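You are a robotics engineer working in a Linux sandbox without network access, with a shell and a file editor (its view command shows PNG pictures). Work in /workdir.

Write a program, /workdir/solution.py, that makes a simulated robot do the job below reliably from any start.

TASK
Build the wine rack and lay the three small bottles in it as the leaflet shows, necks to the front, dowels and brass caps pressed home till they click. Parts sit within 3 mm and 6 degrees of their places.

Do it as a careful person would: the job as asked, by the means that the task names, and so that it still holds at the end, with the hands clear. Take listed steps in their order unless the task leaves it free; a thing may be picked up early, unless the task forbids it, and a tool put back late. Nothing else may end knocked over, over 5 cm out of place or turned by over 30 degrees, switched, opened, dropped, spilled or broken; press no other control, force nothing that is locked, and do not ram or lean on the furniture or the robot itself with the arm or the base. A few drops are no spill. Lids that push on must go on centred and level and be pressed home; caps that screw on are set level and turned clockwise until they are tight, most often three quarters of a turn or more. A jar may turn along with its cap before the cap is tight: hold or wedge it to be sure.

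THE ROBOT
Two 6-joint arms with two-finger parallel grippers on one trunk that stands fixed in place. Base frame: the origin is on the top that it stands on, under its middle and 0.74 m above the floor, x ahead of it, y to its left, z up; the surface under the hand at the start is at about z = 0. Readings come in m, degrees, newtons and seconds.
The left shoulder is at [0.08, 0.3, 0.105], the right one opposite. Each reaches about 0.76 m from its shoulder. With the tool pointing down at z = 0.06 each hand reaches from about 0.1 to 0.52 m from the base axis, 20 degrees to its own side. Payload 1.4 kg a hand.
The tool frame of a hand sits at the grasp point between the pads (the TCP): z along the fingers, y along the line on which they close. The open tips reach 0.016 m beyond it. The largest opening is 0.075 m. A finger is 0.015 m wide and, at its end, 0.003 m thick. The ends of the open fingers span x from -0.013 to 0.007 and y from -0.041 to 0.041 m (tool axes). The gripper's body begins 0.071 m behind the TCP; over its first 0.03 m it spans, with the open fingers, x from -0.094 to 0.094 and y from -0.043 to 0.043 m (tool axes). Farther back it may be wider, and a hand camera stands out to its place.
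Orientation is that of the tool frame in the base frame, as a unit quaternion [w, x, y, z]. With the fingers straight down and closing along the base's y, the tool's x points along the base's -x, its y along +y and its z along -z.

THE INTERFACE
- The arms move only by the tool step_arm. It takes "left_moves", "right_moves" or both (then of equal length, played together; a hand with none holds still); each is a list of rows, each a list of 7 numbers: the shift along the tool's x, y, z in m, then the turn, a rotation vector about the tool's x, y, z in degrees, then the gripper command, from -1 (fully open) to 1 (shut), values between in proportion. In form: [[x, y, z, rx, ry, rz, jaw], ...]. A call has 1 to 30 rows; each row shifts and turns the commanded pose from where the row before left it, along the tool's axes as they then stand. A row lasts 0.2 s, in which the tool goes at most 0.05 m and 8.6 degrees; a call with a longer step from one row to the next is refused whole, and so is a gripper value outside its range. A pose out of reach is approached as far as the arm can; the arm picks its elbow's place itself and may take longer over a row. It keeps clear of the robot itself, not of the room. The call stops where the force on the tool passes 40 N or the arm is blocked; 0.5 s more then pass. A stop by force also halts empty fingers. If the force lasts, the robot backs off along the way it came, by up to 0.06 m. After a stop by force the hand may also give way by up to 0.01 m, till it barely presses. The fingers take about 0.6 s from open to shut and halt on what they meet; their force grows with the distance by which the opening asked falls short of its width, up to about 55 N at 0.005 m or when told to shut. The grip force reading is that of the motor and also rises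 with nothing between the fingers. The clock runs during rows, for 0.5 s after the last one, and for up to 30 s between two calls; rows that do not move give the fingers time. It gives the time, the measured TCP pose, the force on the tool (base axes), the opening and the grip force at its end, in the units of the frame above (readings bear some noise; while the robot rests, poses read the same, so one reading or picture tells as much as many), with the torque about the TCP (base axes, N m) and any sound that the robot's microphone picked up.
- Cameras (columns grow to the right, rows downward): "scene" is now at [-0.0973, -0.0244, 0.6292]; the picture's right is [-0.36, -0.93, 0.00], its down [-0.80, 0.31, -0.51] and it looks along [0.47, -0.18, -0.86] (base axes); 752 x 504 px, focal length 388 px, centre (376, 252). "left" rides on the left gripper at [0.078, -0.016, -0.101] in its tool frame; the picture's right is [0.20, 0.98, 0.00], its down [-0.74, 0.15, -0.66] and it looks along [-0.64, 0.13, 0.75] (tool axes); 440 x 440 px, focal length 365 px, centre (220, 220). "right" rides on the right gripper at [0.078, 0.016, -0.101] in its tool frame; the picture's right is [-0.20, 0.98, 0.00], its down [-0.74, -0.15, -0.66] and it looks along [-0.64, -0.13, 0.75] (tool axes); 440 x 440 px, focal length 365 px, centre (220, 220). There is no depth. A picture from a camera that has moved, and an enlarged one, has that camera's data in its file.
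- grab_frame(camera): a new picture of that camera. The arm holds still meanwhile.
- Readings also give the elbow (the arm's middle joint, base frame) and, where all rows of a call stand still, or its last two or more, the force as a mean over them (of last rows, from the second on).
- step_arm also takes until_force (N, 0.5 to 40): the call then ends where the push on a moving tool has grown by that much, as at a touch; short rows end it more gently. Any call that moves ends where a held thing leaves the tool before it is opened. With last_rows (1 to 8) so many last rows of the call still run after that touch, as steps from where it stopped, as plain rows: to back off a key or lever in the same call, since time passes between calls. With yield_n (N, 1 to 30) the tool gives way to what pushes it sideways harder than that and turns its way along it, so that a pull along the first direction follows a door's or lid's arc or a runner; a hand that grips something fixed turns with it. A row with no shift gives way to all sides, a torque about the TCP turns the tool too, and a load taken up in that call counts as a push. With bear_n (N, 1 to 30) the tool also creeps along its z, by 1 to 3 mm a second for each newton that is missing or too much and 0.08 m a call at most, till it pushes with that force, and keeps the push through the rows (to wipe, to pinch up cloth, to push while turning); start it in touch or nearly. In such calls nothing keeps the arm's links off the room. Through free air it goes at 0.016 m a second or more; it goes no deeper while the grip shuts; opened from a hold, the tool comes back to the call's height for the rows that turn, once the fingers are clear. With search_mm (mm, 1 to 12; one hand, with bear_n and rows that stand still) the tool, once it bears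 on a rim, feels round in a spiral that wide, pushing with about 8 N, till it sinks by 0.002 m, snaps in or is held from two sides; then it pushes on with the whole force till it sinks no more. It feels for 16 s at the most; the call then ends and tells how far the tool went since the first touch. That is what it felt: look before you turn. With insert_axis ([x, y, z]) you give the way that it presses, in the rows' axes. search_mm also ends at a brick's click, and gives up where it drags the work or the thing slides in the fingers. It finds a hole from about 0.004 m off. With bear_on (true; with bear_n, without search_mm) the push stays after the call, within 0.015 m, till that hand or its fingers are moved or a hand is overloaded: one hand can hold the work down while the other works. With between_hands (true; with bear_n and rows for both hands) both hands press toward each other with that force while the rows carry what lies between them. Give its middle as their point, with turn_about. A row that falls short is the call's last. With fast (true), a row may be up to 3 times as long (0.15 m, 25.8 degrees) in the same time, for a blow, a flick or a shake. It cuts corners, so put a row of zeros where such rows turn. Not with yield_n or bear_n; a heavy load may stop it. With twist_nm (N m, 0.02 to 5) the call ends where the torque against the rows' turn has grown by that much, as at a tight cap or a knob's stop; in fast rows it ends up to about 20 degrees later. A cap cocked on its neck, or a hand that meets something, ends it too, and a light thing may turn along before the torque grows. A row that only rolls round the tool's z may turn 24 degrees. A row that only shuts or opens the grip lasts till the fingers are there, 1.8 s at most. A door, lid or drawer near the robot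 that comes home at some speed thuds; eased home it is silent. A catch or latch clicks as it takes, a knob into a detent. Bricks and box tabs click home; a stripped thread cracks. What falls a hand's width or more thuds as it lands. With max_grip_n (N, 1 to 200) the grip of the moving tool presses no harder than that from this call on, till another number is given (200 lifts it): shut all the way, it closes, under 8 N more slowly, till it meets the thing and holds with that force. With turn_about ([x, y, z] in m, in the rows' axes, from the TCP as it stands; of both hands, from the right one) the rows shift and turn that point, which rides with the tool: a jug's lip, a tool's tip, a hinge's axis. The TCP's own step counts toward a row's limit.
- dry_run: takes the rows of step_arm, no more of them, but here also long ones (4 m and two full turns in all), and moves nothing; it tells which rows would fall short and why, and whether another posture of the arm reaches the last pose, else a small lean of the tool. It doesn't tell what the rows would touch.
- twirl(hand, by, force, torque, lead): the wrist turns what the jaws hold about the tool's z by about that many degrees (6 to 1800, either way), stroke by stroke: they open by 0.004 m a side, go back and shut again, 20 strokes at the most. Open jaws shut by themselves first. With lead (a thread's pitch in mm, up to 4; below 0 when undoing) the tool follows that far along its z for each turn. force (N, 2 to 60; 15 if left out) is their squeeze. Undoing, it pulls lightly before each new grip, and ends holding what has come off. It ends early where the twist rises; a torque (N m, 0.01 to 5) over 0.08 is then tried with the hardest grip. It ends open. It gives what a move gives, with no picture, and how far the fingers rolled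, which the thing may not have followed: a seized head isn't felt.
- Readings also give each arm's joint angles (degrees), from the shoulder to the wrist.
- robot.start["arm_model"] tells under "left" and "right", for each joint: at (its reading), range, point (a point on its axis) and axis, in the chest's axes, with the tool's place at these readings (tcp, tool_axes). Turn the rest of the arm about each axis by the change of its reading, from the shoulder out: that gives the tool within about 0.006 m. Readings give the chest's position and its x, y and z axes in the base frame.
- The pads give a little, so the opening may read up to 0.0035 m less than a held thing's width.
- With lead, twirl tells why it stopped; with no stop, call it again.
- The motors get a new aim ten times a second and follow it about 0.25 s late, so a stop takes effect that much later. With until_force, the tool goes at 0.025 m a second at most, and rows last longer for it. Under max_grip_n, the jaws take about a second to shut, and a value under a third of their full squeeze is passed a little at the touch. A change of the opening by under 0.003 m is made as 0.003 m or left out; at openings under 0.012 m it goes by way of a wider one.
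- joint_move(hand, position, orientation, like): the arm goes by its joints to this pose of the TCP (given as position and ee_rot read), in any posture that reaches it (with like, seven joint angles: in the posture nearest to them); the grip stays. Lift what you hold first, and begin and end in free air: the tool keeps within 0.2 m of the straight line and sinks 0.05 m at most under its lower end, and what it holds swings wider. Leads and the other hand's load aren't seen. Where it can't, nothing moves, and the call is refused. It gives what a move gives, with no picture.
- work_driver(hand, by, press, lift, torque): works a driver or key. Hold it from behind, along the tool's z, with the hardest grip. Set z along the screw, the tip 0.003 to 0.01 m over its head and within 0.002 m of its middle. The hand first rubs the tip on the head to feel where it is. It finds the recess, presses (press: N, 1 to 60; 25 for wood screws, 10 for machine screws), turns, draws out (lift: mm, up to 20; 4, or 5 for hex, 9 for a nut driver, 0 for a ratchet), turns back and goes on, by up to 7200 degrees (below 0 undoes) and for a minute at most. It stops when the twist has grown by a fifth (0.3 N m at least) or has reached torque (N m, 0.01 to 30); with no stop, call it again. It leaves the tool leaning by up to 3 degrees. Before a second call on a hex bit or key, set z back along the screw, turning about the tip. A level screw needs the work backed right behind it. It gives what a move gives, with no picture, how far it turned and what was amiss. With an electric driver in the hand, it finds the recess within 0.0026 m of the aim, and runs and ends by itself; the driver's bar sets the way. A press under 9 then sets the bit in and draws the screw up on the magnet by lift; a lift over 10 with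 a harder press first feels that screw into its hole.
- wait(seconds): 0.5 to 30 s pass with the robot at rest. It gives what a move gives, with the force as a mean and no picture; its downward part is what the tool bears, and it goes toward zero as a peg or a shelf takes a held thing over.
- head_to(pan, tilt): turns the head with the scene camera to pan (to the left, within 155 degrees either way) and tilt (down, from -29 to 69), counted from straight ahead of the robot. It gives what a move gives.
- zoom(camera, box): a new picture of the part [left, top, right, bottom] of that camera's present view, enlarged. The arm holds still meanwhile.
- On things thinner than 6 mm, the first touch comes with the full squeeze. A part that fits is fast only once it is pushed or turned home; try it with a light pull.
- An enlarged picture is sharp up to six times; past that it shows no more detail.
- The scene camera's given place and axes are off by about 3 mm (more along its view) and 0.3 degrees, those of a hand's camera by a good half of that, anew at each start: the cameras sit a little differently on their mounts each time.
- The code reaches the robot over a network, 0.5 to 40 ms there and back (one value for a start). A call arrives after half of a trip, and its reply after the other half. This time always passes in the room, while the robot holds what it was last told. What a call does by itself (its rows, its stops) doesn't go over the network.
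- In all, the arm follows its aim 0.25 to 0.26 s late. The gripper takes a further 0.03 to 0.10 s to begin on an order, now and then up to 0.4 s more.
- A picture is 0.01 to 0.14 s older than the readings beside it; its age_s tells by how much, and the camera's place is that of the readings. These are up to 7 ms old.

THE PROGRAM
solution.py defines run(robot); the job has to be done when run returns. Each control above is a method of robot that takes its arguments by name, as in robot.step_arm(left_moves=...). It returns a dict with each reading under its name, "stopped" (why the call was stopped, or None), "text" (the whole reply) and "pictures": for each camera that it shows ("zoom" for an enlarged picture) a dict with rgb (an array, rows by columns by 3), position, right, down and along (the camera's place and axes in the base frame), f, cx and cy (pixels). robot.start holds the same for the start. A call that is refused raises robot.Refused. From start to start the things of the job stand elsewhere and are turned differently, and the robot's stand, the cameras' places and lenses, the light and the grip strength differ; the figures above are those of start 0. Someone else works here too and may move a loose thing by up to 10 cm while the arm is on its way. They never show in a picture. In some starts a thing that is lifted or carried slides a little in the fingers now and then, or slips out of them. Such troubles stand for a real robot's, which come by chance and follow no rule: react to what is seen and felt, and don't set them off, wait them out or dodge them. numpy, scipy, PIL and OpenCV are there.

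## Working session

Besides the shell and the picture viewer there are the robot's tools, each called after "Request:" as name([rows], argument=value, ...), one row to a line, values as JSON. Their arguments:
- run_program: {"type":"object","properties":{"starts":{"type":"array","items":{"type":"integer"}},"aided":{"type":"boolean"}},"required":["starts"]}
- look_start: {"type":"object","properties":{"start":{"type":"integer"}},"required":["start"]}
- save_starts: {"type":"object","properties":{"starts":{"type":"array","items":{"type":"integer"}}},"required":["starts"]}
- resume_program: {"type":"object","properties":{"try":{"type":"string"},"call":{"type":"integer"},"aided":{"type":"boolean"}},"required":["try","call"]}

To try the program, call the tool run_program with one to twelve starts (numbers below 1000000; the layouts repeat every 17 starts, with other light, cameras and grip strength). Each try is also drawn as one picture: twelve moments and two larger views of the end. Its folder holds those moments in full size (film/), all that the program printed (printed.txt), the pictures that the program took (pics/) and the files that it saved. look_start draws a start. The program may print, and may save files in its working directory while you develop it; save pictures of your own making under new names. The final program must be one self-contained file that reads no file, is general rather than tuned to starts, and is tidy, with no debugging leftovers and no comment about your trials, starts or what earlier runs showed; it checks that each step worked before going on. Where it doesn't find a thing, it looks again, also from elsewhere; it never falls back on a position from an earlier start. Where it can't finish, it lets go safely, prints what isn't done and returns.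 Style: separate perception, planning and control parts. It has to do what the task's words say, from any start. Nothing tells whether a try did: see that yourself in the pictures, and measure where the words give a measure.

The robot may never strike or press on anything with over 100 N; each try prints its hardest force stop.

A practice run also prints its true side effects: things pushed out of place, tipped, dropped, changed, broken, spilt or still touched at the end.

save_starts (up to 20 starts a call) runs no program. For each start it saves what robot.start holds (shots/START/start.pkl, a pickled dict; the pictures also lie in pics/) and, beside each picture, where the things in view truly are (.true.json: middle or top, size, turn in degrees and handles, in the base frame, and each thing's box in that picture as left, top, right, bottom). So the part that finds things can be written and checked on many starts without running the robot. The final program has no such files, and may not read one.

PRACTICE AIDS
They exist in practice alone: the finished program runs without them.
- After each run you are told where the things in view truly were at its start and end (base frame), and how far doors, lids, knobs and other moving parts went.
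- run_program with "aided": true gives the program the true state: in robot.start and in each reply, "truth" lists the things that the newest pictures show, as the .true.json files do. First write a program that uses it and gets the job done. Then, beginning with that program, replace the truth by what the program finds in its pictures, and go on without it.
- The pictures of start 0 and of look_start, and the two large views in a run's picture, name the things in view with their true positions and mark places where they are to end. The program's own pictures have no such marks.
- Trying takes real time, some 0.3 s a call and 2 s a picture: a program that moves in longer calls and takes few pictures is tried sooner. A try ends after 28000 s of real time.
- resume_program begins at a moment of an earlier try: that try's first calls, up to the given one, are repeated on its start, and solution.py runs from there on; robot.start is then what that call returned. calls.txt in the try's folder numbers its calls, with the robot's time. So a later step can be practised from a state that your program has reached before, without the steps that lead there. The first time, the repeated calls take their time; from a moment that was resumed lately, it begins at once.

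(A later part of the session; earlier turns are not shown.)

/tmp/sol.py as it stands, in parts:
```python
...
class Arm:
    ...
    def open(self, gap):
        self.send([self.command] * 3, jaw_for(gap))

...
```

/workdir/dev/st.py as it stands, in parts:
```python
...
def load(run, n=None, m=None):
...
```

Request:
run_program(starts=[158,175,192,165,182,199,154,163], aided=true)

```text
start 158: the program ran to its end; ended at 636 s after 410 calls; force stops 0; side effects: none; picture: runs/025_start158/film.png
truly, at the start (base frame, m): limestone plinth middle [0.246, -0.099, 0.008], turned -89.0 degrees; rack post middle [0.125, 0.199, 0.042], turned 65.0 degrees; rack post middle [0.187, 0.275, 0.051], turned 9.0 degrees; rack post middle [0.213, 0.144, 0.051], turned -90.0 degrees; rack post middle [0.39, -0.002, 0.042], turned -124.0 degrees; two bottle back rail middle [0.263, 0.175, 0.019], turned -90.0 degrees; two bottle neck rail middle [0.311, 0.175, 0.025], turned -90.0 degrees; one bottle back rail middle [0.359, 0.175, 0.019], turned -90.0 degrees; one bottle neck rail middle [0.446, 0.259, 0.022], turned 77.0 degrees; small merlot bottle middle [0.32, -0.375, 0.043], turned -91.0 degrees; small rose bottle middle [0.319, -0.455, 0.043], turned -91.0 degrees; small chardonnay bottle middle [0.321, -0.295, 0.043], turned -91.0 degrees; beech dowel middle [0.13, 0.234, 0.006], turned 179.0 degrees; brass post cap middle [0.169, -0.28, 0.02], turned -91.0 degrees; beech dowel middle [0.162, 0.206, 0.035], turned -90.0 degrees; beech dowel middle [0.162, 0.144, 0.035], turned -90.0 degrees
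truly, at the end (base frame, m): limestone plinth middle [0.246, -0.099, 0.008], turned -89.0 degrees; rack post middle [0.401, 0.472, 0.012], turned 118.0 degrees; rack post middle [0.184, 0.324, 0.015], turned -8.0 degrees; rack post middle [0.283, 0.138, 0.051], turned -54.0 degrees; rack post middle [0.39, -0.002, 0.042], turned -124.0 degrees; two bottle neck rail middle [0.327, 0.364, 0.016], turned 1.0 degrees; one bottle back rail middle [0.359, 0.174, 0.019], turned -90.0 degrees; one bottle neck rail middle [0.446, 0.259, 0.022], turned 77.0 degrees; small merlot bottle middle [0.32, -0.375, 0.043], turned -91.0 degrees; small rose bottle middle [0.319, -0.455, 0.043], turned -91.0 degrees; small chardonnay bottle middle [0.321, -0.295, 0.043], turned -91.0 degrees; beech dowel middle [0.103, 0.225, 0.006], turned 6.0 degrees; brass post cap middle [0.169, -0.28, 0.02], turned -91.0 degrees; beech dowel middle [0.307, -0.193, 0.028], turned -105.0 degrees; brass post cap middle [0.168, -0.342, 0.02], turned -91.0 degrees; beech dowel middle [0.184, -0.005, 0.028], turned -105.0 degrees
Trouble: the arm fell short.
Trouble: there is no way to fit the dowel.
Trouble: there is no way to fit the dowel.
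Trouble: there is no way to fit the dowel.
Trouble: the dowel is not where it was.
Trouble: the dowel is not where it was.
Trouble: the dowel is not where it was.
Trouble: the dowel is not where it was.
Trouble: there is no way to fit the dowel.
done 3 troubles 9 t 636.3 cpu 101 MB 556

start 175: the program ran to its end; ended at 239 s after 168 calls; force stops 0; side effects: wine post0 is still touched; picture: runs/025_start175/film.png
truly, at the start (base frame, m): limestone plinth middle [0.246, -0.099, 0.008], turned -89.0 degrees; rack post middle [0.125, 0.199, 0.042], turned 65.0 degrees; rack post middle [0.187, 0.275, 0.051], turned 9.0 degrees; rack post middle [0.213, 0.144, 0.051], turned -90.0 degrees; rack post middle [0.39, -0.002, 0.042], turned -124.0 degrees; two bottle back rail middle [0.263, 0.175, 0.019], turned -90.0 degrees; two bottle neck rail middle [0.311, 0.175, 0.025], turned -90.0 degrees; one bottle back rail middle [0.359, 0.175, 0.019], turned -90.0 degrees; one bottle neck rail middle [0.446, 0.259, 0.022], turned 77.0 degrees; small merlot bottle middle [0.32, -0.375, 0.043], turned -91.0 degrees; small rose bottle middle [0.319, -0.455, 0.043], turned -91.0 degrees; small chardonnay bottle middle [0.321, -0.295, 0.043], turned -91.0 degrees; beech dowel middle [0.13, 0.234, 0.006], turned 179.0 degrees; brass post cap middle [0.169, -0.28, 0.02], turned -91.0 degrees; beech dowel middle [0.162, 0.206, 0.035], turned -90.0 degrees; beech dowel middle [0.162, 0.144, 0.035], turned -90.0 degrees
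truly, at the end (base frame, m): limestone plinth middle [0.246, -0.099, 0.008], turned -89.0 degrees; rack post middle [0.15, 0.227, 0.082], turned -7.0 degrees; rack post middle [0.187, 0.275, 0.051], turned 9.0 degrees; rack post middle [0.213, 0.144, 0.051], turned -90.0 degrees; rack post middle [0.39, -0.002, 0.042], turned -124.0 degrees; two bottle back rail middle [0.263, 0.175, 0.019], turned -90.0 degrees; two bottle neck rail middle [0.311, 0.175, 0.025], turned -90.0 degrees; one bottle back rail middle [0.359, 0.175, 0.019], turned -90.0 degrees; one bottle neck rail middle [0.446, 0.259, 0.022], turned 77.0 degrees; small merlot bottle middle [0.32, -0.375, 0.043], turned -91.0 degrees; small rose bottle middle [0.319, -0.455, 0.043], turned -91.0 degrees; small chardonnay bottle middle [0.321, -0.295, 0.043], turned -91.0 degrees; beech dowel middle [0.13, 0.234, 0.006], turned 179.0 degrees; brass post cap middle [0.169, -0.28, 0.02], turned -91.0 degrees; beech dowel middle [0.307, -0.193, 0.028], turned -105.0 degrees; brass post cap middle [0.168, -0.342, 0.02], turned -91.0 degrees
Trouble: the arm fell short.
Trouble: no free way.
Trouble: no free way.
Trouble: no free way.
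Trouble: no free way.
Trouble: no free way.
Trouble: no free way.
Not done: a dowel is not in its place.
Not done: a low back rail is not in its place.
Not done: a low neck rail is not in its place.
Not done: a rose is not in its place.
Not done: a chardonnay is not in its place.
Not done: a post is not in its place.
Not done: a post is not in its place.
Not done: a post is not in its place.
Not done: a post is not in its place.
Not done: a top back rail is not in its place.
Not done: a top neck rail is not in its place.
Not done: a cap is not in its place.
Not done: a cap is not in its place.
Not done: a cap is not in its place.
Not done: a cap is not in its place.
Not done: a merlot is not in its place.
done 3 troubles 8 t 239.3 cpu 47 MB 245

start 192: the program ran to its end; ended at 220 s after 146 calls; force stops 0; side effects: wine post0 is still touched; picture: runs/025_start192/film.png
truly, at the start (base frame, m): limestone plinth middle [0.246, -0.099, 0.008], turned -89.0 degrees; rack post middle [0.125, 0.199, 0.042], turned 65.0 degrees; rack post middle [0.187, 0.275, 0.051], turned 9.0 degrees; rack post middle [0.213, 0.144, 0.051], turned -90.0 degrees; rack post middle [0.39, -0.002, 0.042], turned -124.0 degrees; two bottle back rail middle [0.263, 0.175, 0.019], turned -90.0 degrees; two bottle neck rail middle [0.311, 0.175, 0.025], turned -90.0 degrees; one bottle back rail middle [0.359, 0.175, 0.019], turned -90.0 degrees; one bottle neck rail middle [0.446, 0.259, 0.022], turned 77.0 degrees; small merlot bottle middle [0.32, -0.375, 0.043], turned -91.0 degrees; small rose bottle middle [0.319, -0.455, 0.043], turned -91.0 degrees; small chardonnay bottle middle [0.321, -0.295, 0.043], turned -91.0 degrees; beech dowel middle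 [0.13, 0.234, 0.006], turned 179.0 degrees; brass post cap middle [0.169, -0.28, 0.02], turned -91.0 degrees; beech dowel middle [0.162, 0.206, 0.035], turned -90.0 degrees; beech dowel middle [0.162, 0.144, 0.035], turned -90.0 degrees
truly, at the end (base frame, m): limestone plinth middle [0.246, -0.099, 0.008], turned -89.0 degrees; rack post middle [0.151, 0.231, 0.081], turned -8.0 degrees; rack post middle [0.187, 0.275, 0.051], turned 9.0 degrees; rack post middle [0.213, 0.144, 0.051], turned -90.0 degrees; rack post middle [0.39, -0.002, 0.042], turned -124.0 degrees; two bottle back rail middle [0.263, 0.175, 0.019], turned -90.0 degrees; two bottle neck rail middle [0.311, 0.175, 0.025], turned -90.0 degrees; one bottle back rail middle [0.359, 0.175, 0.019], turned -90.0 degrees; one bottle neck rail middle [0.446, 0.259, 0.022], turned 77.0 degrees; small merlot bottle middle [0.32, -0.375, 0.043], turned -91.0 degrees; small rose bottle middle [0.319, -0.455, 0.043], turned -91.0 degrees; small chardonnay bottle middle [0.321, -0.295, 0.043], turned -91.0 degrees; beech dowel middle [0.13, 0.234, 0.006], turned 178.0 degrees; brass post cap middle [0.169, -0.28, 0.02], turned -91.0 degrees; beech dowel middle [0.307, -0.193, 0.028], turned -105.0 degrees; brass post cap middle [0.168, -0.342, 0.02], turned -91.0 degrees
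Trouble: the arm fell short.
Trouble: no free way.
Trouble: no free way.
Trouble: no free way.
Trouble: no free way.
Trouble: no free way.
Trouble: no free way.
Not done: a dowel is not in its place.
Not done: a low back rail is not in its place.
Not done: a low neck rail is not in its place.
Not done: a rose is not in its place.
Not done: a chardonnay is not in its place.
Not done: a post is not in its place.
Not done: a post is not in its place.
Not done: a post is not in its place.
Not done: a post is not in its place.
Not done: a top back rail is not in its place.
Not done: a top neck rail is not in its place.
Not done: a cap is not in its place.
Not done: a cap is not in its place.
Not done: a cap is not in its place.
Not done: a cap is not in its place.
Not done: a merlot is not in its place.
done 3 troubles 8 t 220.1 cpu 44 MB 225

start 165: the program ran to its end; ended at 552 s after 331 calls; force stops 0; side effects: none; picture: runs/025_start165/film.png
truly, at the start (base frame, m): limestone plinth middle [0.279, -0.15, 0.008], turned -27.0 degrees; rack post middle [0.213, 0.218, 0.051], turned -90.0 degrees; rack post middle [0.195, 0.139, 0.051], turned -104.0 degrees; rack post middle [0.213, 0.094, 0.051], turned -90.0 degrees; rack post middle [0.213, 0.032, 0.051], turned -90.0 degrees; two bottle back rail middle [0.263, 0.125, 0.019], turned -90.0 degrees; two bottle neck rail middle [0.311, 0.125, 0.025], turned -90.0 degrees; one bottle back rail middle [0.359, 0.125, 0.019], turned -90.0 degrees; one bottle neck rail middle [0.409, 0.188, 0.025], turned 92.0 degrees; small merlot bottle middle [0.307, -0.421, 0.043], turned -88.0 degrees; small rose bottle middle [0.31, -0.501, 0.043], turned -88.0 degrees; small chardonnay bottle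 middle [0.305, -0.341, 0.043], turned -88.0 degrees; beech dowel middle [0.162, 0.218, 0.035], turned -90.0 degrees; beech dowel middle [0.09, 0.148, 0.006], turned 168.0 degrees; beech dowel middle [0.162, 0.094, 0.035], turned -90.0 degrees; brass post cap middle [0.137, -0.446, 0.02], turned 133.0 degrees
truly, at the end (base frame, m): limestone plinth middle [0.279, -0.15, 0.008], turned -27.0 degrees; rack post middle [0.213, 0.218, 0.051], turned -90.0 degrees; rack post middle [0.195, 0.139, 0.051], turned -104.0 degrees; rack post middle [0.213, 0.094, 0.051], turned -90.0 degrees; rack post middle [0.213, 0.032, 0.051], turned -90.0 degrees; two bottle back rail middle [0.263, 0.125, 0.019], turned -90.0 degrees; two bottle neck rail middle [0.311, 0.125, 0.025], turned -90.0 degrees; one bottle back rail middle [0.359, 0.125, 0.019], turned -90.0 degrees; one bottle neck rail middle [0.409, 0.188, 0.025], turned 92.0 degrees; small merlot bottle middle [0.307, -0.421, 0.043], turned -88.0 degrees; small rose bottle middle [0.31, -0.501, 0.043], turned -88.0 degrees; small chardonnay bottle middle [0.305, -0.341, 0.043], turned -88.0 degrees; beech dowel middle [0.337, -0.247, 0.028], turned -150.0 degrees; brass post cap middle [0.153, -0.333, 0.02], turned -88.0 degrees; beech dowel middle [0.091, 0.147, 0.006], turned 168.0 degrees; beech dowel middle [0.222, -0.054, 0.028], turned -105.0 degrees
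Trouble: the arm fell short.
Trouble: no free way.
Trouble: the fingers did not get down to the dowel.
Trouble: the arm fell short.
Trouble: the fingers did not get down to the dowel.
Trouble: no free way.
Trouble: the arm fell short.
Not done: a dowel is not in its place.
Not done: a low back rail is not in its place.
Not done: a low neck rail is not in its place.
Not done: a rose is not in its place.
Not done: a chardonnay is not in its place.
Not done: a post is not in its place.
Not done: a post is not in its place.
Not done: a post is not in its place.
Not done: a post is not in its place.
Not done: a top back rail is not in its place.
Not done: a top neck rail is not in its place.
Not done: a cap is not in its place.
Not done: a cap is not in its place.
Not done: a cap is not in its place.
Not done: a cap is not in its place.
Not done: a merlot is not in its place.
done 3 troubles 7 t 552.4 cpu 90 MB 248

start 182: the program ran to its end; ended at 752 s after 538 calls; force stops 0; side effects: none; picture: runs/025_start182/film.png
truly, at the start (base frame, m): limestone plinth middle [0.279, -0.15, 0.008], turned -27.0 degrees; rack post middle [0.213, 0.218, 0.051], turned -90.0 degrees; rack post middle [0.195, 0.139, 0.051], turned -104.0 degrees; rack post middle [0.213, 0.094, 0.051], turned -90.0 degrees; rack post middle [0.213, 0.032, 0.051], turned -90.0 degrees; two bottle back rail middle [0.263, 0.125, 0.019], turned -90.0 degrees; two bottle neck rail middle [0.311, 0.125, 0.025], turned -90.0 degrees; one bottle back rail middle [0.359, 0.125, 0.019], turned -90.0 degrees; one bottle neck rail middle [0.409, 0.188, 0.025], turned 92.0 degrees; small merlot bottle middle [0.307, -0.421, 0.043], turned -88.0 degrees; small rose bottle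 middle [0.31, -0.501, 0.043], turned -88.0 degrees; small chardonnay bottle middle [0.305, -0.341, 0.043], turned -88.0 degrees; beech dowel middle [0.162, 0.218, 0.035], turned -90.0 degrees; beech dowel middle [0.09, 0.148, 0.006], turned 168.0 degrees; beech dowel middle [0.162, 0.094, 0.035], turned -90.0 degrees; brass post cap middle [0.137, -0.446, 0.02], turned 133.0 degrees
truly, at the end (base frame, m): limestone plinth middle [0.279, -0.15, 0.008], turned -27.0 degrees; rack post middle [0.213, 0.218, 0.051], turned -90.0 degrees; rack post middle [0.195, 0.139, 0.051], turned -104.0 degrees; rack post middle [0.213, 0.094, 0.051], turned -90.0 degrees; rack post middle [0.213, 0.032, 0.051], turned -90.0 degrees; two bottle back rail middle [0.263, 0.125, 0.019], turned -90.0 degrees; two bottle neck rail middle [0.324, 0.108, 0.025], turned -89.0 degrees; one bottle back rail middle [0.359, 0.125, 0.019], turned -90.0 degrees; one bottle neck rail middle [0.409, 0.188, 0.025], turned 92.0 degrees; small merlot bottle middle [0.308, -0.422, 0.043], turned -88.0 degrees; small rose bottle middle [0.31, -0.502, 0.043], turned -88.0 degrees; small chardonnay bottle middle [0.307, -0.342, 0.043], turned -88.0 degrees; beech dowel middle [0.337, -0.247, 0.028], turned -148.0 degrees; brass post cap middle [0.153, -0.333, 0.02], turned -88.0 degrees; beech dowel middle [0.186, -0.16, 0.022], turned -90.0 degrees; brass post cap middle [0.141, -0.377, 0.02], turned -8.0 degrees
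Trouble: the arm fell short.
Trouble: no free way.
Trouble: the fingers did not get down to the dowel.
Trouble: no free way.
Trouble: no free way.
Trouble: stopped in row 5 (right hand): the arm was blocked (forearm on something outside); the commanded pose is now the measured one.
Trouble: the fingers missed the dowel.
Trouble: the dowel cannot be set down as it is held.
done 3 troubles 10 t 752.0 cpu 127 MB 404

start 199: the program ran to its end; ended at 558 s after 330 calls; force stops 0; side effects: none; picture: runs/025_start199/film.png
truly, at the start (base frame, m): limestone plinth middle [0.279, -0.15, 0.008], turned -27.0 degrees; rack post middle [0.213, 0.218, 0.051], turned -90.0 degrees; rack post middle [0.195, 0.139, 0.051], turned -104.0 degrees; rack post middle [0.213, 0.094, 0.051], turned -90.0 degrees; rack post middle [0.213, 0.032, 0.051], turned -90.0 degrees; two bottle back rail middle [0.263, 0.125, 0.019], turned -90.0 degrees; two bottle neck rail middle [0.311, 0.125, 0.025], turned -90.0 degrees; one bottle back rail middle [0.359, 0.125, 0.019], turned -90.0 degrees; one bottle neck rail middle [0.409, 0.188, 0.025], turned 92.0 degrees; small merlot bottle middle [0.307, -0.421, 0.043], turned -88.0 degrees; small rose bottle middle [0.31, -0.501, 0.043], turned -88.0 degrees; small chardonnay bottle middle [0.305, -0.341, 0.043], turned -88.0 degrees; beech dowel middle [0.162, 0.218, 0.035], turned -90.0 degrees; beech dowel middle [0.09, 0.148, 0.006], turned 168.0 degrees; beech dowel middle [0.162, 0.094, 0.035], turned -90.0 degrees; brass post cap middle [0.137, -0.446, 0.02], turned 133.0 degrees
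truly, at the end (base frame, m): limestone plinth middle [0.279, -0.15, 0.008], turned -27.0 degrees; rack post middle [0.213, 0.218, 0.051], turned -90.0 degrees; rack post middle [0.195, 0.139, 0.051], turned -104.0 degrees; rack post middle [0.213, 0.094, 0.051], turned -90.0 degrees; rack post middle [0.213, 0.032, 0.051], turned -90.0 degrees; two bottle back rail middle [0.263, 0.125, 0.019], turned -90.0 degrees; two bottle neck rail middle [0.311, 0.125, 0.025], turned -90.0 degrees; one bottle back rail middle [0.359, 0.125, 0.019], turned -90.0 degrees; one bottle neck rail middle [0.409, 0.188, 0.025], turned 92.0 degrees; small merlot bottle middle [0.307, -0.421, 0.043], turned -88.0 degrees; small rose bottle middle [0.31, -0.501, 0.043], turned -88.0 degrees; small chardonnay bottle middle [0.305, -0.341, 0.043], turned -88.0 degrees; beech dowel middle [0.337, -0.247, 0.028], turned -150.0 degrees; brass post cap middle [0.153, -0.333, 0.02], turned -88.0 degrees; beech dowel middle [0.091, 0.147, 0.006], turned 168.0 degrees; beech dowel middle [0.221, -0.054, 0.028], turned -105.0 degrees
Trouble: the arm fell short.
Trouble: no free way.
Trouble: the arm fell short.
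Trouble: no free way.
Trouble: the arm fell short.
Trouble: the arm fell short.
Trouble: the arm fell short.
Not done: a dowel is not in its place.
Not done: a low back rail is not in its place.
Not done: a low neck rail is not in its place.
Not done: a rose is not in its place.
Not done: a chardonnay is not in its place.
Not done: a post is not in its place.
Not done: a post is not in its place.
Not done: a post is not in its place.
Not done: a post is not in its place.
Not done: a top back rail is not in its place.
Not done: a top neck rail is not in its place.
Not done: a cap is not in its place.
Not done: a cap is not in its place.
Not done: a cap is not in its place.
Not done: a cap is not in its place.
Not done: a merlot is not in its place.
done 3 troubles 7 t 557.8 cpu 93 MB 227

start 154: the program ran to its end; ended at 327 s after 213 calls; force stops 0; side effects: none; picture: runs/025_start154/film.png
truly, at the start (base frame, m): limestone plinth middle [0.355, -0.158, 0.008], turned -170.0 degrees; rack post middle [0.263, 0.218, 0.051], turned -90.0 degrees; rack post middle [0.248, 0.165, 0.051], turned 100.0 degrees; rack post middle [0.252, 0.113, 0.051], turned 44.0 degrees; rack post middle [0.188, -0.043, 0.042], turned 64.0 degrees; two bottle back rail middle [0.313, 0.125, 0.019], turned -90.0 degrees; two bottle neck rail middle [0.366, 0.114, 0.025], turned -91.0 degrees; one bottle back rail middle [0.409, 0.125, 0.019], turned -90.0 degrees; one bottle neck rail middle [0.474, 0.233, 0.025], turned 97.0 degrees; small merlot bottle middle [0.375, -0.425, 0.043], turned -90.0 degrees; small chardonnay bottle middle [0.375, -0.345, 0.043], turned -90.0 degrees; beech dowel middle [0.212, 0.218, 0.035], turned -90.0 degrees;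 brass post cap middle [0.223, -0.332, 0.02], turned -90.0 degrees; beech dowel middle [0.212, 0.156, 0.035], turned -90.0 degrees; beech dowel middle [0.212, 0.094, 0.035], turned -90.0 degrees; beech dowel middle [0.194, 0.011, 0.015], turned 22.0 degrees
truly, at the end (base frame, m): limestone plinth middle [0.355, -0.158, 0.008], turned -170.0 degrees; rack post middle [0.263, 0.218, 0.051], turned -90.0 degrees; rack post middle [0.248, 0.165, 0.051], turned 100.0 degrees; rack post middle [0.252, 0.113, 0.051], turned 44.0 degrees; rack post middle [0.188, -0.043, 0.042], turned 64.0 degrees; two bottle back rail middle [0.366, -0.217, 0.026], turned -170.0 degrees; two bottle neck rail middle [0.366, 0.114, 0.025], turned -91.0 degrees; one bottle back rail middle [0.409, 0.125, 0.019], turned -90.0 degrees; one bottle neck rail middle [0.474, 0.233, 0.025], turned 97.0 degrees; small merlot bottle middle [0.375, -0.425, 0.043], turned -90.0 degrees; small rose bottle middle [0.375, -0.505, 0.043], turned -90.0 degrees; small chardonnay bottle middle [0.375, -0.345, 0.043], turned -90.0 degrees; beech dowel middle [0.251, -0.116, 0.028], turned -150.0 degrees; brass post cap middle [0.223, -0.332, 0.02], turned -90.0 degrees; beech dowel middle [0.459, -0.201, 0.028], turned -89.0 degrees; brass post cap middle [0.223, -0.394, 0.02], turned -90.0 degrees
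done 5 troubles 0 t 326.9 cpu 54 MB 258

start 163: the program ran to its end; ended at 389 s after 269 calls; force stops 0; side effects: none; picture: runs/025_start163/film.png
truly, at the start (base frame, m): limestone plinth middle [0.253, -0.139, 0.008], turned 97.0 degrees; rack post middle [0.263, 0.218, 0.051], turned -90.0 degrees; rack post middle [0.165, 0.103, 0.042], turned 75.0 degrees; rack post middle [0.263, 0.094, 0.051], turned -90.0 degrees; rack post middle [0.406, -0.05, 0.042], turned 145.0 degrees; two bottle back rail middle [0.313, 0.125, 0.019], turned -90.0 degrees; two bottle neck rail middle [0.361, 0.125, 0.025], turned -90.0 degrees; one bottle back rail middle [0.409, 0.125, 0.019], turned -90.0 degrees; one bottle neck rail middle [0.457, 0.125, 0.025], turned -90.0 degrees; small merlot bottle middle [0.362, -0.422, 0.043], turned -88.0 degrees; small chardonnay bottle middle [0.36, -0.342, 0.043], turned -88.0 degrees; beech dowel middle [0.212, 0.218, 0.035], turned -90.0 degrees; brass post cap middle [0.207, -0.333, 0.02], turned -88.0 degrees; beech dowel middle [0.212, 0.156, 0.035], turned -90.0 degrees; beech dowel middle [0.212, 0.094, 0.035], turned -90.0 degrees; beech dowel middle [0.192, 0.021, 0.015], turned -178.0 degrees
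truly, at the end (base frame, m): limestone plinth middle [0.287, -0.145, 0.008], turned 85.0 degrees; rack post middle [0.165, 0.103, 0.042], turned 75.0 degrees; rack post middle [0.263, 0.094, 0.051], turned -90.0 degrees; rack post middle [0.406, -0.05, 0.042], turned 145.0 degrees; two bottle back rail middle [0.346, -0.151, 0.026], turned -95.0 degrees; two bottle neck rail middle [0.361, 0.125, 0.025], turned -90.0 degrees; one bottle back rail middle [0.409, 0.125, 0.019], turned -90.0 degrees; one bottle neck rail middle [0.457, 0.125, 0.025], turned -90.0 degrees; small merlot bottle middle [0.362, -0.422, 0.043], turned -88.0 degrees; small rose bottle middle [0.364, -0.502, 0.043], turned -88.0 degrees; small chardonnay bottle middle [0.36, -0.342, 0.043], turned -88.0 degrees; beech dowel middle [0.337, -0.245, 0.028], turned -120.0 degrees; brass post cap middle [0.207, -0.333, 0.02], turned -88.0 degrees; beech dowel middle [0.235, -0.044, 0.028], turned -105.0 degrees; brass post cap middle [0.196, -0.391, 0.02], turned 40.0 degrees; beech dowel middle [0.355, -0.056, 0.028], turned -106.0 degrees
done 5 troubles 0 t 388.5 cpu 58 MB 244
```

```bash
cd /workdir; cat dev/tr.sh; dev/tr.sh 025_start175 10 220 | head -70; cat dev/calls.py
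```

```text
#!/bin/bash
# tr.sh RUN [lines before] : what led to each trouble
grep -n -B${2:-8} -A1 -E '\*\*|Traceback' /workdir/runs/$1/dev.txt | cut -d- -f2- | sed -E 's/ +/ /g; s/cpu[0-9.]+ //' | cut -c1-${3:-170}
143 205s look left f364 n9 
146 210s close: F [-3. 0.8 -0.7] gap 22.5 tool [124.7 196.8 44. ]
148 211s look left f364 n9 post3 0.80 d[ 0.2 -0.5 0. ]
148 211s inhand [-1.2 -0.1 43.6] lean -0.6 roll 0.1 err [ 0.3 -1.8 -0.8]
148 211s put_down left 
151 215s look left f364 n7 post3 0.92 d[0.7 0.5 0.3]
151 215s inhand [-1.2 -0.1 43.6] lean -0.5 roll 0.2 err [ 1.9 -3.7 -0.9]
157 222s look left f364 n7 
157 222s == advance 3 cpu 45 post0 [-0.8 -4.4 -0.8] top_neck [ 0.7 -4.5 0.5] merlot [-4.4 -4.2 0.1] rose [-5. -4.5 -0.1] chardonnay [-3.9 -4. 0.5] cap1 [-2.2 -3.2 -1. ]
157 222s slide dowel0[131 232 5] hold(left lean -14 x -1 z 21 slack 5 cost 3.9 head -114 roll -10) 
117:159 230s ** the arm fell short
159 230s free_hands
162 233s == advance 3 cpu 47 post2 [ 37.1 44.4 -31. ] post0 [-0.8 -4.4 -0.8] top_neck [ 0.7 -4.5 0.5] merlot [-4.4 -4.2 0.1] rose [-5. -4.5 -0.1] chardonnay [-3.9 -4. 0.5] cap1 [-2.2 -3.2 -1. ]
162 233s survey
121:162 233s ** no free way
162 233s free_hands
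163 234s == advance 3 cpu 47 post2 [ 37.1 45.4 -32. ] post0 [-0.8 -4.4 -0.8] top_neck [ 0.7 -4.5 0.5] merlot [-4.4 -4.2 0.1] rose [-5. -4.5 -0.1] chardonnay [-3.9 -4. 0.5] cap1 [-2.2 -3.2 -1. ]
163 234s survey
125:163 234s ** no free way
163 234s free_hands
164 235s == advance 3 cpu 47 post2 [ 37.1 45.4 -32. ] post0 [-0.8 -4.4 -0.8] top_neck [ 0.7 -4.5 0.5] merlot [-4.4 -4.2 0.1] rose [-5. -4.5 -0.1] chardonnay [-3.9 -4. 0.5] cap1 [-2.2 -3.2 -1. ]
164 235s survey
129:164 235s ** no free way
164 235s free_hands
165 236s == advance 3 cpu 47 post2 [ 37.1 45.4 -32. ] post0 [-0.8 -4.4 -0.8] top_neck [ 0.7 -4.5 0.5] merlot [-4.4 -4.2 0.1] rose [-5. -4.5 -0.1] chardonnay [-3.9 -4. 0.5] cap1 [-2.2 -3.2 -1. ]
165 236s survey
133:165 236s ** no free way
165 236s free_hands
166 237s == advance 3 cpu 47 post2 [ 37.1 45.4 -32. ] post0 [-0.8 -4.4 -0.8] top_neck [ 0.7 -4.5 0.5] merlot [-4.4 -4.2 0.1] rose [-5. -4.5 -0.1] chardonnay [-3.9 -4. 0.5] cap1 [-2.2 -3.2 -1. ]
166 237s survey
137:166 237s ** no free way
166 237s free_hands
167 238s == advance 3 cpu 47 post2 [ 38.1 45.4 -32. ] post0 [-0.8 -4.4 -0.8] top_neck [ 0.7 -4.5 0.5] merlot [-4.4 -4.2 0.1] rose [-5. -4.5 -0.1] chardonnay [-3.9 -4. 0.5] cap1 [-2.2 -3.2 -1. ]
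167 238s survey
141:167 238s ** no free way
167 238s free_hands
143:168 239s ** no free way
"""calls.py RUN [a b] : without a range, the calls with notable texts; with one, those calls in short"""
import sys, numpy as np
from replay import load_log
np.set_printoptions(precision=1, suppress=True, linewidth=200)
log = load_log('/workdir/runs/' + sys.argv[1])
for n, name, kw, r in log:
    notable = [l[:260] for l in r['text'].splitlines() if any(w in l for w in ('reach', 'short', 'left the', 'blocked', 'thud', 'slip', 'slid')) ]
    if len(sys.argv) > 2:
        if int(sys.argv[2]) <= n <= int(sys.argv[3]):
            hand = kw.get('hand') or ('left' if 'left_moves' in kw else 'right')
            print(n, name, hand, 'rows', len(kw.get(hand + '_moves', [])), *([np.array(r[hand + '_position']) * 1e3, np.array(r[hand + '_joint angles']), np.array(r[hand + '_force']), r[hand + '_finger_gap']] if 't' in r else []), r.get('stopped') or '', *notable)
    elif notable or r.get('stopped'): print(n, name, r.get('stopped') or '', *notable)
```

```bash
cd /workdir; python - <<'E'
import pickle,glob
for r in sorted(glob.glob('runs/025_start*')):
    f=open(r+'/log.pkl','rb')
    print(r)
    while True:
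        try: n,name,kw,s=pickle.load(f)
        except EOFError: break
        t=s.get('text','')
        for l in t.splitlines():
            if 'reach' in l or 'would' in l or 'block' in l or 'short' in l: print(' ',n,name,l[:330])
E
```

```text
runs/025_start154
runs/025_start158
  136 step_arm left hand out of reach, approached as far as the arm can: row 23 (row 23: the arm would meet the robot's body; short by 0.005 m and 0.0 degrees)
runs/025_start163
runs/025_start165
  133 step_arm left hand out of reach, approached as far as the arm can: row 1 (row 1: the arm would meet the robot's body; short by 0.004 m and 2.0 degrees)
  227 step_arm right hand out of reach, approached as far as the arm can: row 3 (row 3: the arm would meet the robot's body; short by 0.013 m and 1.0 degrees)
  325 step_arm left hand out of reach, approached as far as the arm can: row 5 (row 5: the arm would meet the robot's body; short by 0.007 m and 0.0 degrees)
runs/025_start175
  159 step_arm left hand out of reach, approached as far as the arm can: row 23 (row 23: the arm would meet the robot's body; short by 0.006 m and 0.0 degrees)
runs/025_start182
  150 step_arm left hand out of reach, approached as far as the arm can: row 1 (row 1: the arm would meet the robot's body; short by 0.005 m and 2.0 degrees)
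  385 step_arm stopped in row 5 (right hand): the arm was blocked (forearm on something outside); the commanded pose is now the measured one
  533 step_arm right hand out of reach, approached as far as the arm can: row 2 (row 2: joint 4 at its end (1 is at the shoulder); short by 0.004 m and 0.0 degrees)
runs/025_start192
  137 step_arm left hand out of reach, approached as far as the arm can: row 23 (row 23: the arm would meet the robot's body; short by 0.005 m and 0.0 degrees)
runs/025_start199
  133 step_arm left hand out of reach, approached as far as the arm can: row 1 (row 1: the arm would meet the robot's body; short by 0.005 m and 1.0 degrees)
  195 step_arm left hand out of reach, approached as far as the arm can: row 5 (row 5: the arm would meet the robot's body; short by 0.006 m and 0.0 degrees)
  257 step_arm left hand out of reach, approached as far as the arm can: row 1 (row 1: the arm would meet the robot's body; short by 0.006 m and 1.0 degrees)
  290 step_arm left hand out of reach, approached as far as the arm can: row 5 (row 5: the arm would meet the robot's body; short by 0.007 m and 0.0 degrees)
  325 step_arm left hand out of reach, approached as far as the arm can: row 5 (row 5: the arm would meet the robot's body; short by 0.006 m and 0.0 degrees)
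```

```bash
cd /workdir; for r in 165 182 199; do echo == $r; dev/tr.sh 025_start$r 4 200 | grep -v advance | head -50; done
```

```text
== 165
126 199s look scene f2249 n1 parts_board 0.57
126 199s inspect: dowel2[ 91 151 5] err [ 0.8 2.8 -0.6]
126 199s grip dowel2[ 91 151 5] hold(left lean -90 x 10 z 24 slack 9 cost 2.6 head -11 roll 0)
131 215s look left f364 n7 
89:133 218s ** the arm fell short
133 218s free_hands
-
159 254s look right f364 n4 parts_board 0.87|dowel2 0.93
160 254s look scene f2249 n1 parts_board 0.33
160 254s inspect: dowel2[ 91 151 5] err [ 1.1 3. -0.5]
160 254s grip dowel2[ 91 151 5] hold(right lean -90 x 10 z 24 slack 9 cost 5.2 head -11 roll 0)
101:160 254s ** no free way
160 254s free_hands
-
187 300s look scene f2249 n1 parts_board 0.35
187 300s inspect: dowel2[ 91 151 5] err [ 1. 2.9 -0.6]
187 300s grip dowel2[ 91 151 5] hold(left lean -90 x 10 z 24 slack 7 cost 5.9 head 168 roll 0)
193 320s look left f364 n4 parts_board 0.95|dowel2 0.96
114:195 323s ** the fingers did not get down to the dowel
195 323s free_hands
-
223 364s look scene f2249 n1 parts_board 0.38
223 364s inspect: dowel2[ 92 151 5] err [ 1.7 3.8 -0.8]
223 364s grip dowel2[ 92 151 5] hold(right lean 110 x -11 z 38 slack 9 cost 5.8 head 79 roll 0)
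226 372s look right f364 n7 
127:227 373s ** the arm fell short
227 373s free_hands
-
255 411s look scene f2249 n1 parts_board 0.38
255 411s inspect: dowel2[ 92 151 5] err [ 1.8 3.8 -0.7]
255 411s grip dowel2[ 92 151 5] hold(left lean -90 x 10 z 24 slack 9 cost 5.8 head 169 roll 0)
262 431s look left f364 n3 dowel2 0.97
140:264 434s ** the fingers did not get down to the dowel
264 434s free_hands
-
290 473s look right f364 n4 parts_board 0.90|dowel2 0.91
291 473s look scene f2249 n1 parts_board 0.33
291 473s inspect: dowel2[ 93 151 5] err [ 1.6 3.6 -0.5]
291 473s grip dowel2[ 93 151 5] hold(right lean -90 x 10 z 24 slack 9 cost 5.9 head -11 roll 0)
152:291 473s ** no free way
291 473s free_hands
-
317 519s look scene f2249 n1 parts_board 0.37
317 519s inspect: dowel2[ 93 151 5] err [ 1.5 3.6 -0.6]
317 519s grip dowel2[ 93 151 5] hold(left lean -90 x 10 z 24 slack 9 cost 6.9 head 168 roll 0)
324 539s look left f364 n3 dowel2 0.96
165:325 540s ** the arm fell short
325 540s free_hands
== 182
143 212s look scene f1896 n1 parts_board 0.32
143 212s inspect: dowel3[ 89 147 6] err [-1. -1.2 0.1]
143 212s grip dowel3[ 89 147 6] hold(left lean -90 x 10 z 24 slack 9 cost 2.4 head -11 roll 0)
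148 229s look left f364 n6 
91:150 232s ** the arm fell short
150 232s free_hands
-
179 268s look right f364 n4 parts_board 0.81|dowel3 0.90
180 268s look scene f1896 n1 parts_board 0.33
180 268s inspect: dowel3[ 89 147 6] err [-0.9 -1.3 -0.1]
180 268s grip dowel3[ 89 147 6] hold(right lean -90 x 10 z 24 slack 9 cost 5.1 head -11 roll 0)
103:180 268s ** no free way
180 268s free_hands
-
209 317s look scene f1896 n1 parts_board 0.32
209 317s inspect: dowel3[ 89 146 5] err [-0.9 -1.9 -1. ]
209 317s grip dowel3[ 89 146 5] hold(left lean -90 x 10 z 24 slack 9 cost 5.8 head 168 roll 0)
215 338s look left f364 n3 dowel3 0.95
116:217 341s ** the fingers did not get down to the dowel
217 341s free_hands
-
248 384s look right f364 n4 parts_board 0.80|dowel3 0.87 d[-0. 0.3 0.4]
249 384s look scene f1896 n1 parts_board 0.38
249 384s inspect: dowel3[ 90 146 6] err [-0.9 -0.7 -0.1]
249 384s grip dowel3[ 90 146 6] hold(right lean -90 x 10 z 24 slack 9 cost 5.3 head -11 roll 0)
128:249 384s ** no free way
249 384s free_hands
-
286 453s close: F [-1.9 -3.6 8.4] gap 10.6 tool [ 90.6 143.9 16.5]
288 455s look left f364 n7 dowel3 0.68 d[ 0.6 -0.3 0.2]
288 455s inhand [11.9 -0.2 22.7] lean -89.7 roll -0.2 err [-0.9 -2.4 -2.4]
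288 455s put_down left 
145:288 455s ** no free way
288 455s free_hands
-
377 557s put_down right 
380 563s look right f364 n5 plinth 0.89|dowel0 0.91|dowel3 0.79 d[-0.1 -0.4 -1.3]
380 563s inhand [10.7 -0. 37.9] lean -52.0 roll -0.0 err [-0.3 -1.5 1.6]
385 570s !! stopped stopped in row 5 (right hand): the arm was blocked (forearm on something outside); the commanded pose is now the measured one
188:385 570s ** stopped in row 5 (right hand): the arm was blocked (forearm on something outside); the commanded pose is now the measured one
385 570s free_hands
-
486 685s grip dowel3[ 167 -163 34] hold(right lean 14 x 0 z 37 slack 9 cost 0.4 head 14 roll 1)
489 687s look right f364 n12 
492 692s close: F [-2.1 0.7 -5.3] gap 0.0 tool [ 168.9 -164.7 46.5]
493 693s refute dowel3[ 167 -163 34]
250:493 693s ** the fingers missed the dowel
493 693s free_hands
-
529 741s close: F [-2.6 -3.7 1.9] gap 10.6 tool [ 197.7 -162.3 34.2]
== 199
126 198s look scene f2282 n1 parts_board 0.58
126 198s inspect: dowel2[ 90 147 6] err [-0.3 -1. -0.4]
126 198s grip dowel2[ 90 147 6] hold(left lean -90 x 10 z 24 slack 9 cost 2.6 head -11 roll 0)
131 214s look left f364 n7 
88:133 217s ** the arm fell short
133 217s free_hands
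-
160 254s look right f364 n4 parts_board 0.81|dowel2 0.90
161 254s look scene f2282 n1 parts_board 0.56
161 254s inspect: dowel2[ 90 147 6] err [-0.3 -0.7 -0.1]
161 254s grip dowel2[ 90 147 6] hold(right lean -90 x 10 z 24 slack 9 cost 5.3 head -11 roll 0)
100:161 254s ** no free way
161 254s free_hands
-
188 302s look scene f2282 n1 parts_board 0.56
188 302s inspect: dowel2[ 90 147 6] err [-0.3 -0.9 -0.3]
188 302s grip dowel2[ 90 147 6] hold(left lean -90 x 10 z 24 slack 9 cost 5.5 head 168 roll 0)
194 323s look left f364 n3 dowel2 0.94
113:195 325s ** the arm fell short
195 325s free_hands
-
222 365s look right f364 n4 parts_board 0.82|dowel2 0.88
223 365s look scene f2282 n1 parts_board 0.57
223 365s inspect: dowel2[ 91 147 6] err [-0.1 0. -0.4]
223 365s grip dowel2[ 91 147 6] hold(right lean -90 x 10 z 24 slack 9 cost 5.8 head -11 roll 0)
125:223 365s ** no free way
223 365s free_hands
-
249 412s look scene f2282 n1 parts_board 0.59
249 412s inspect: dowel2[ 91 147 6] err [-0.1 -0.1 -0.4]
249 412s grip dowel2[ 91 147 6] hold(left lean 90 x -10 z 24 slack 9 cost 6.7 head -101 roll 0)
254 431s look left f364 n7 
138:257 434s ** the arm fell short
257 434s free_hands
-
283 472s look scene f2282 n1 parts_board 0.57
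283 472s inspect: dowel2[ 91 147 6] err [-0. 0. -0.3]
283 472s grip dowel2[ 91 147 6] hold(left lean -90 x 10 z 24 slack 9 cost 7.3 head 168 roll 0)
289 491s look left f364 n4 parts_board 0.95|dowel2 0.95
151:290 493s ** the arm fell short
290 493s free_hands
-
319 534s look scene f2282 n1 parts_board 0.55
319 534s inspect: dowel2[ 91 147 6] err [-0.1 -0.1 -0.3]
319 534s grip dowel2[ 91 147 6] hold(left lean -90 x 11 z 24 slack 9 cost 8.3 head -11 roll 0)
324 549s look left f364 n10 
164:325 550s ** the arm fell short
325 550s free_hands
```

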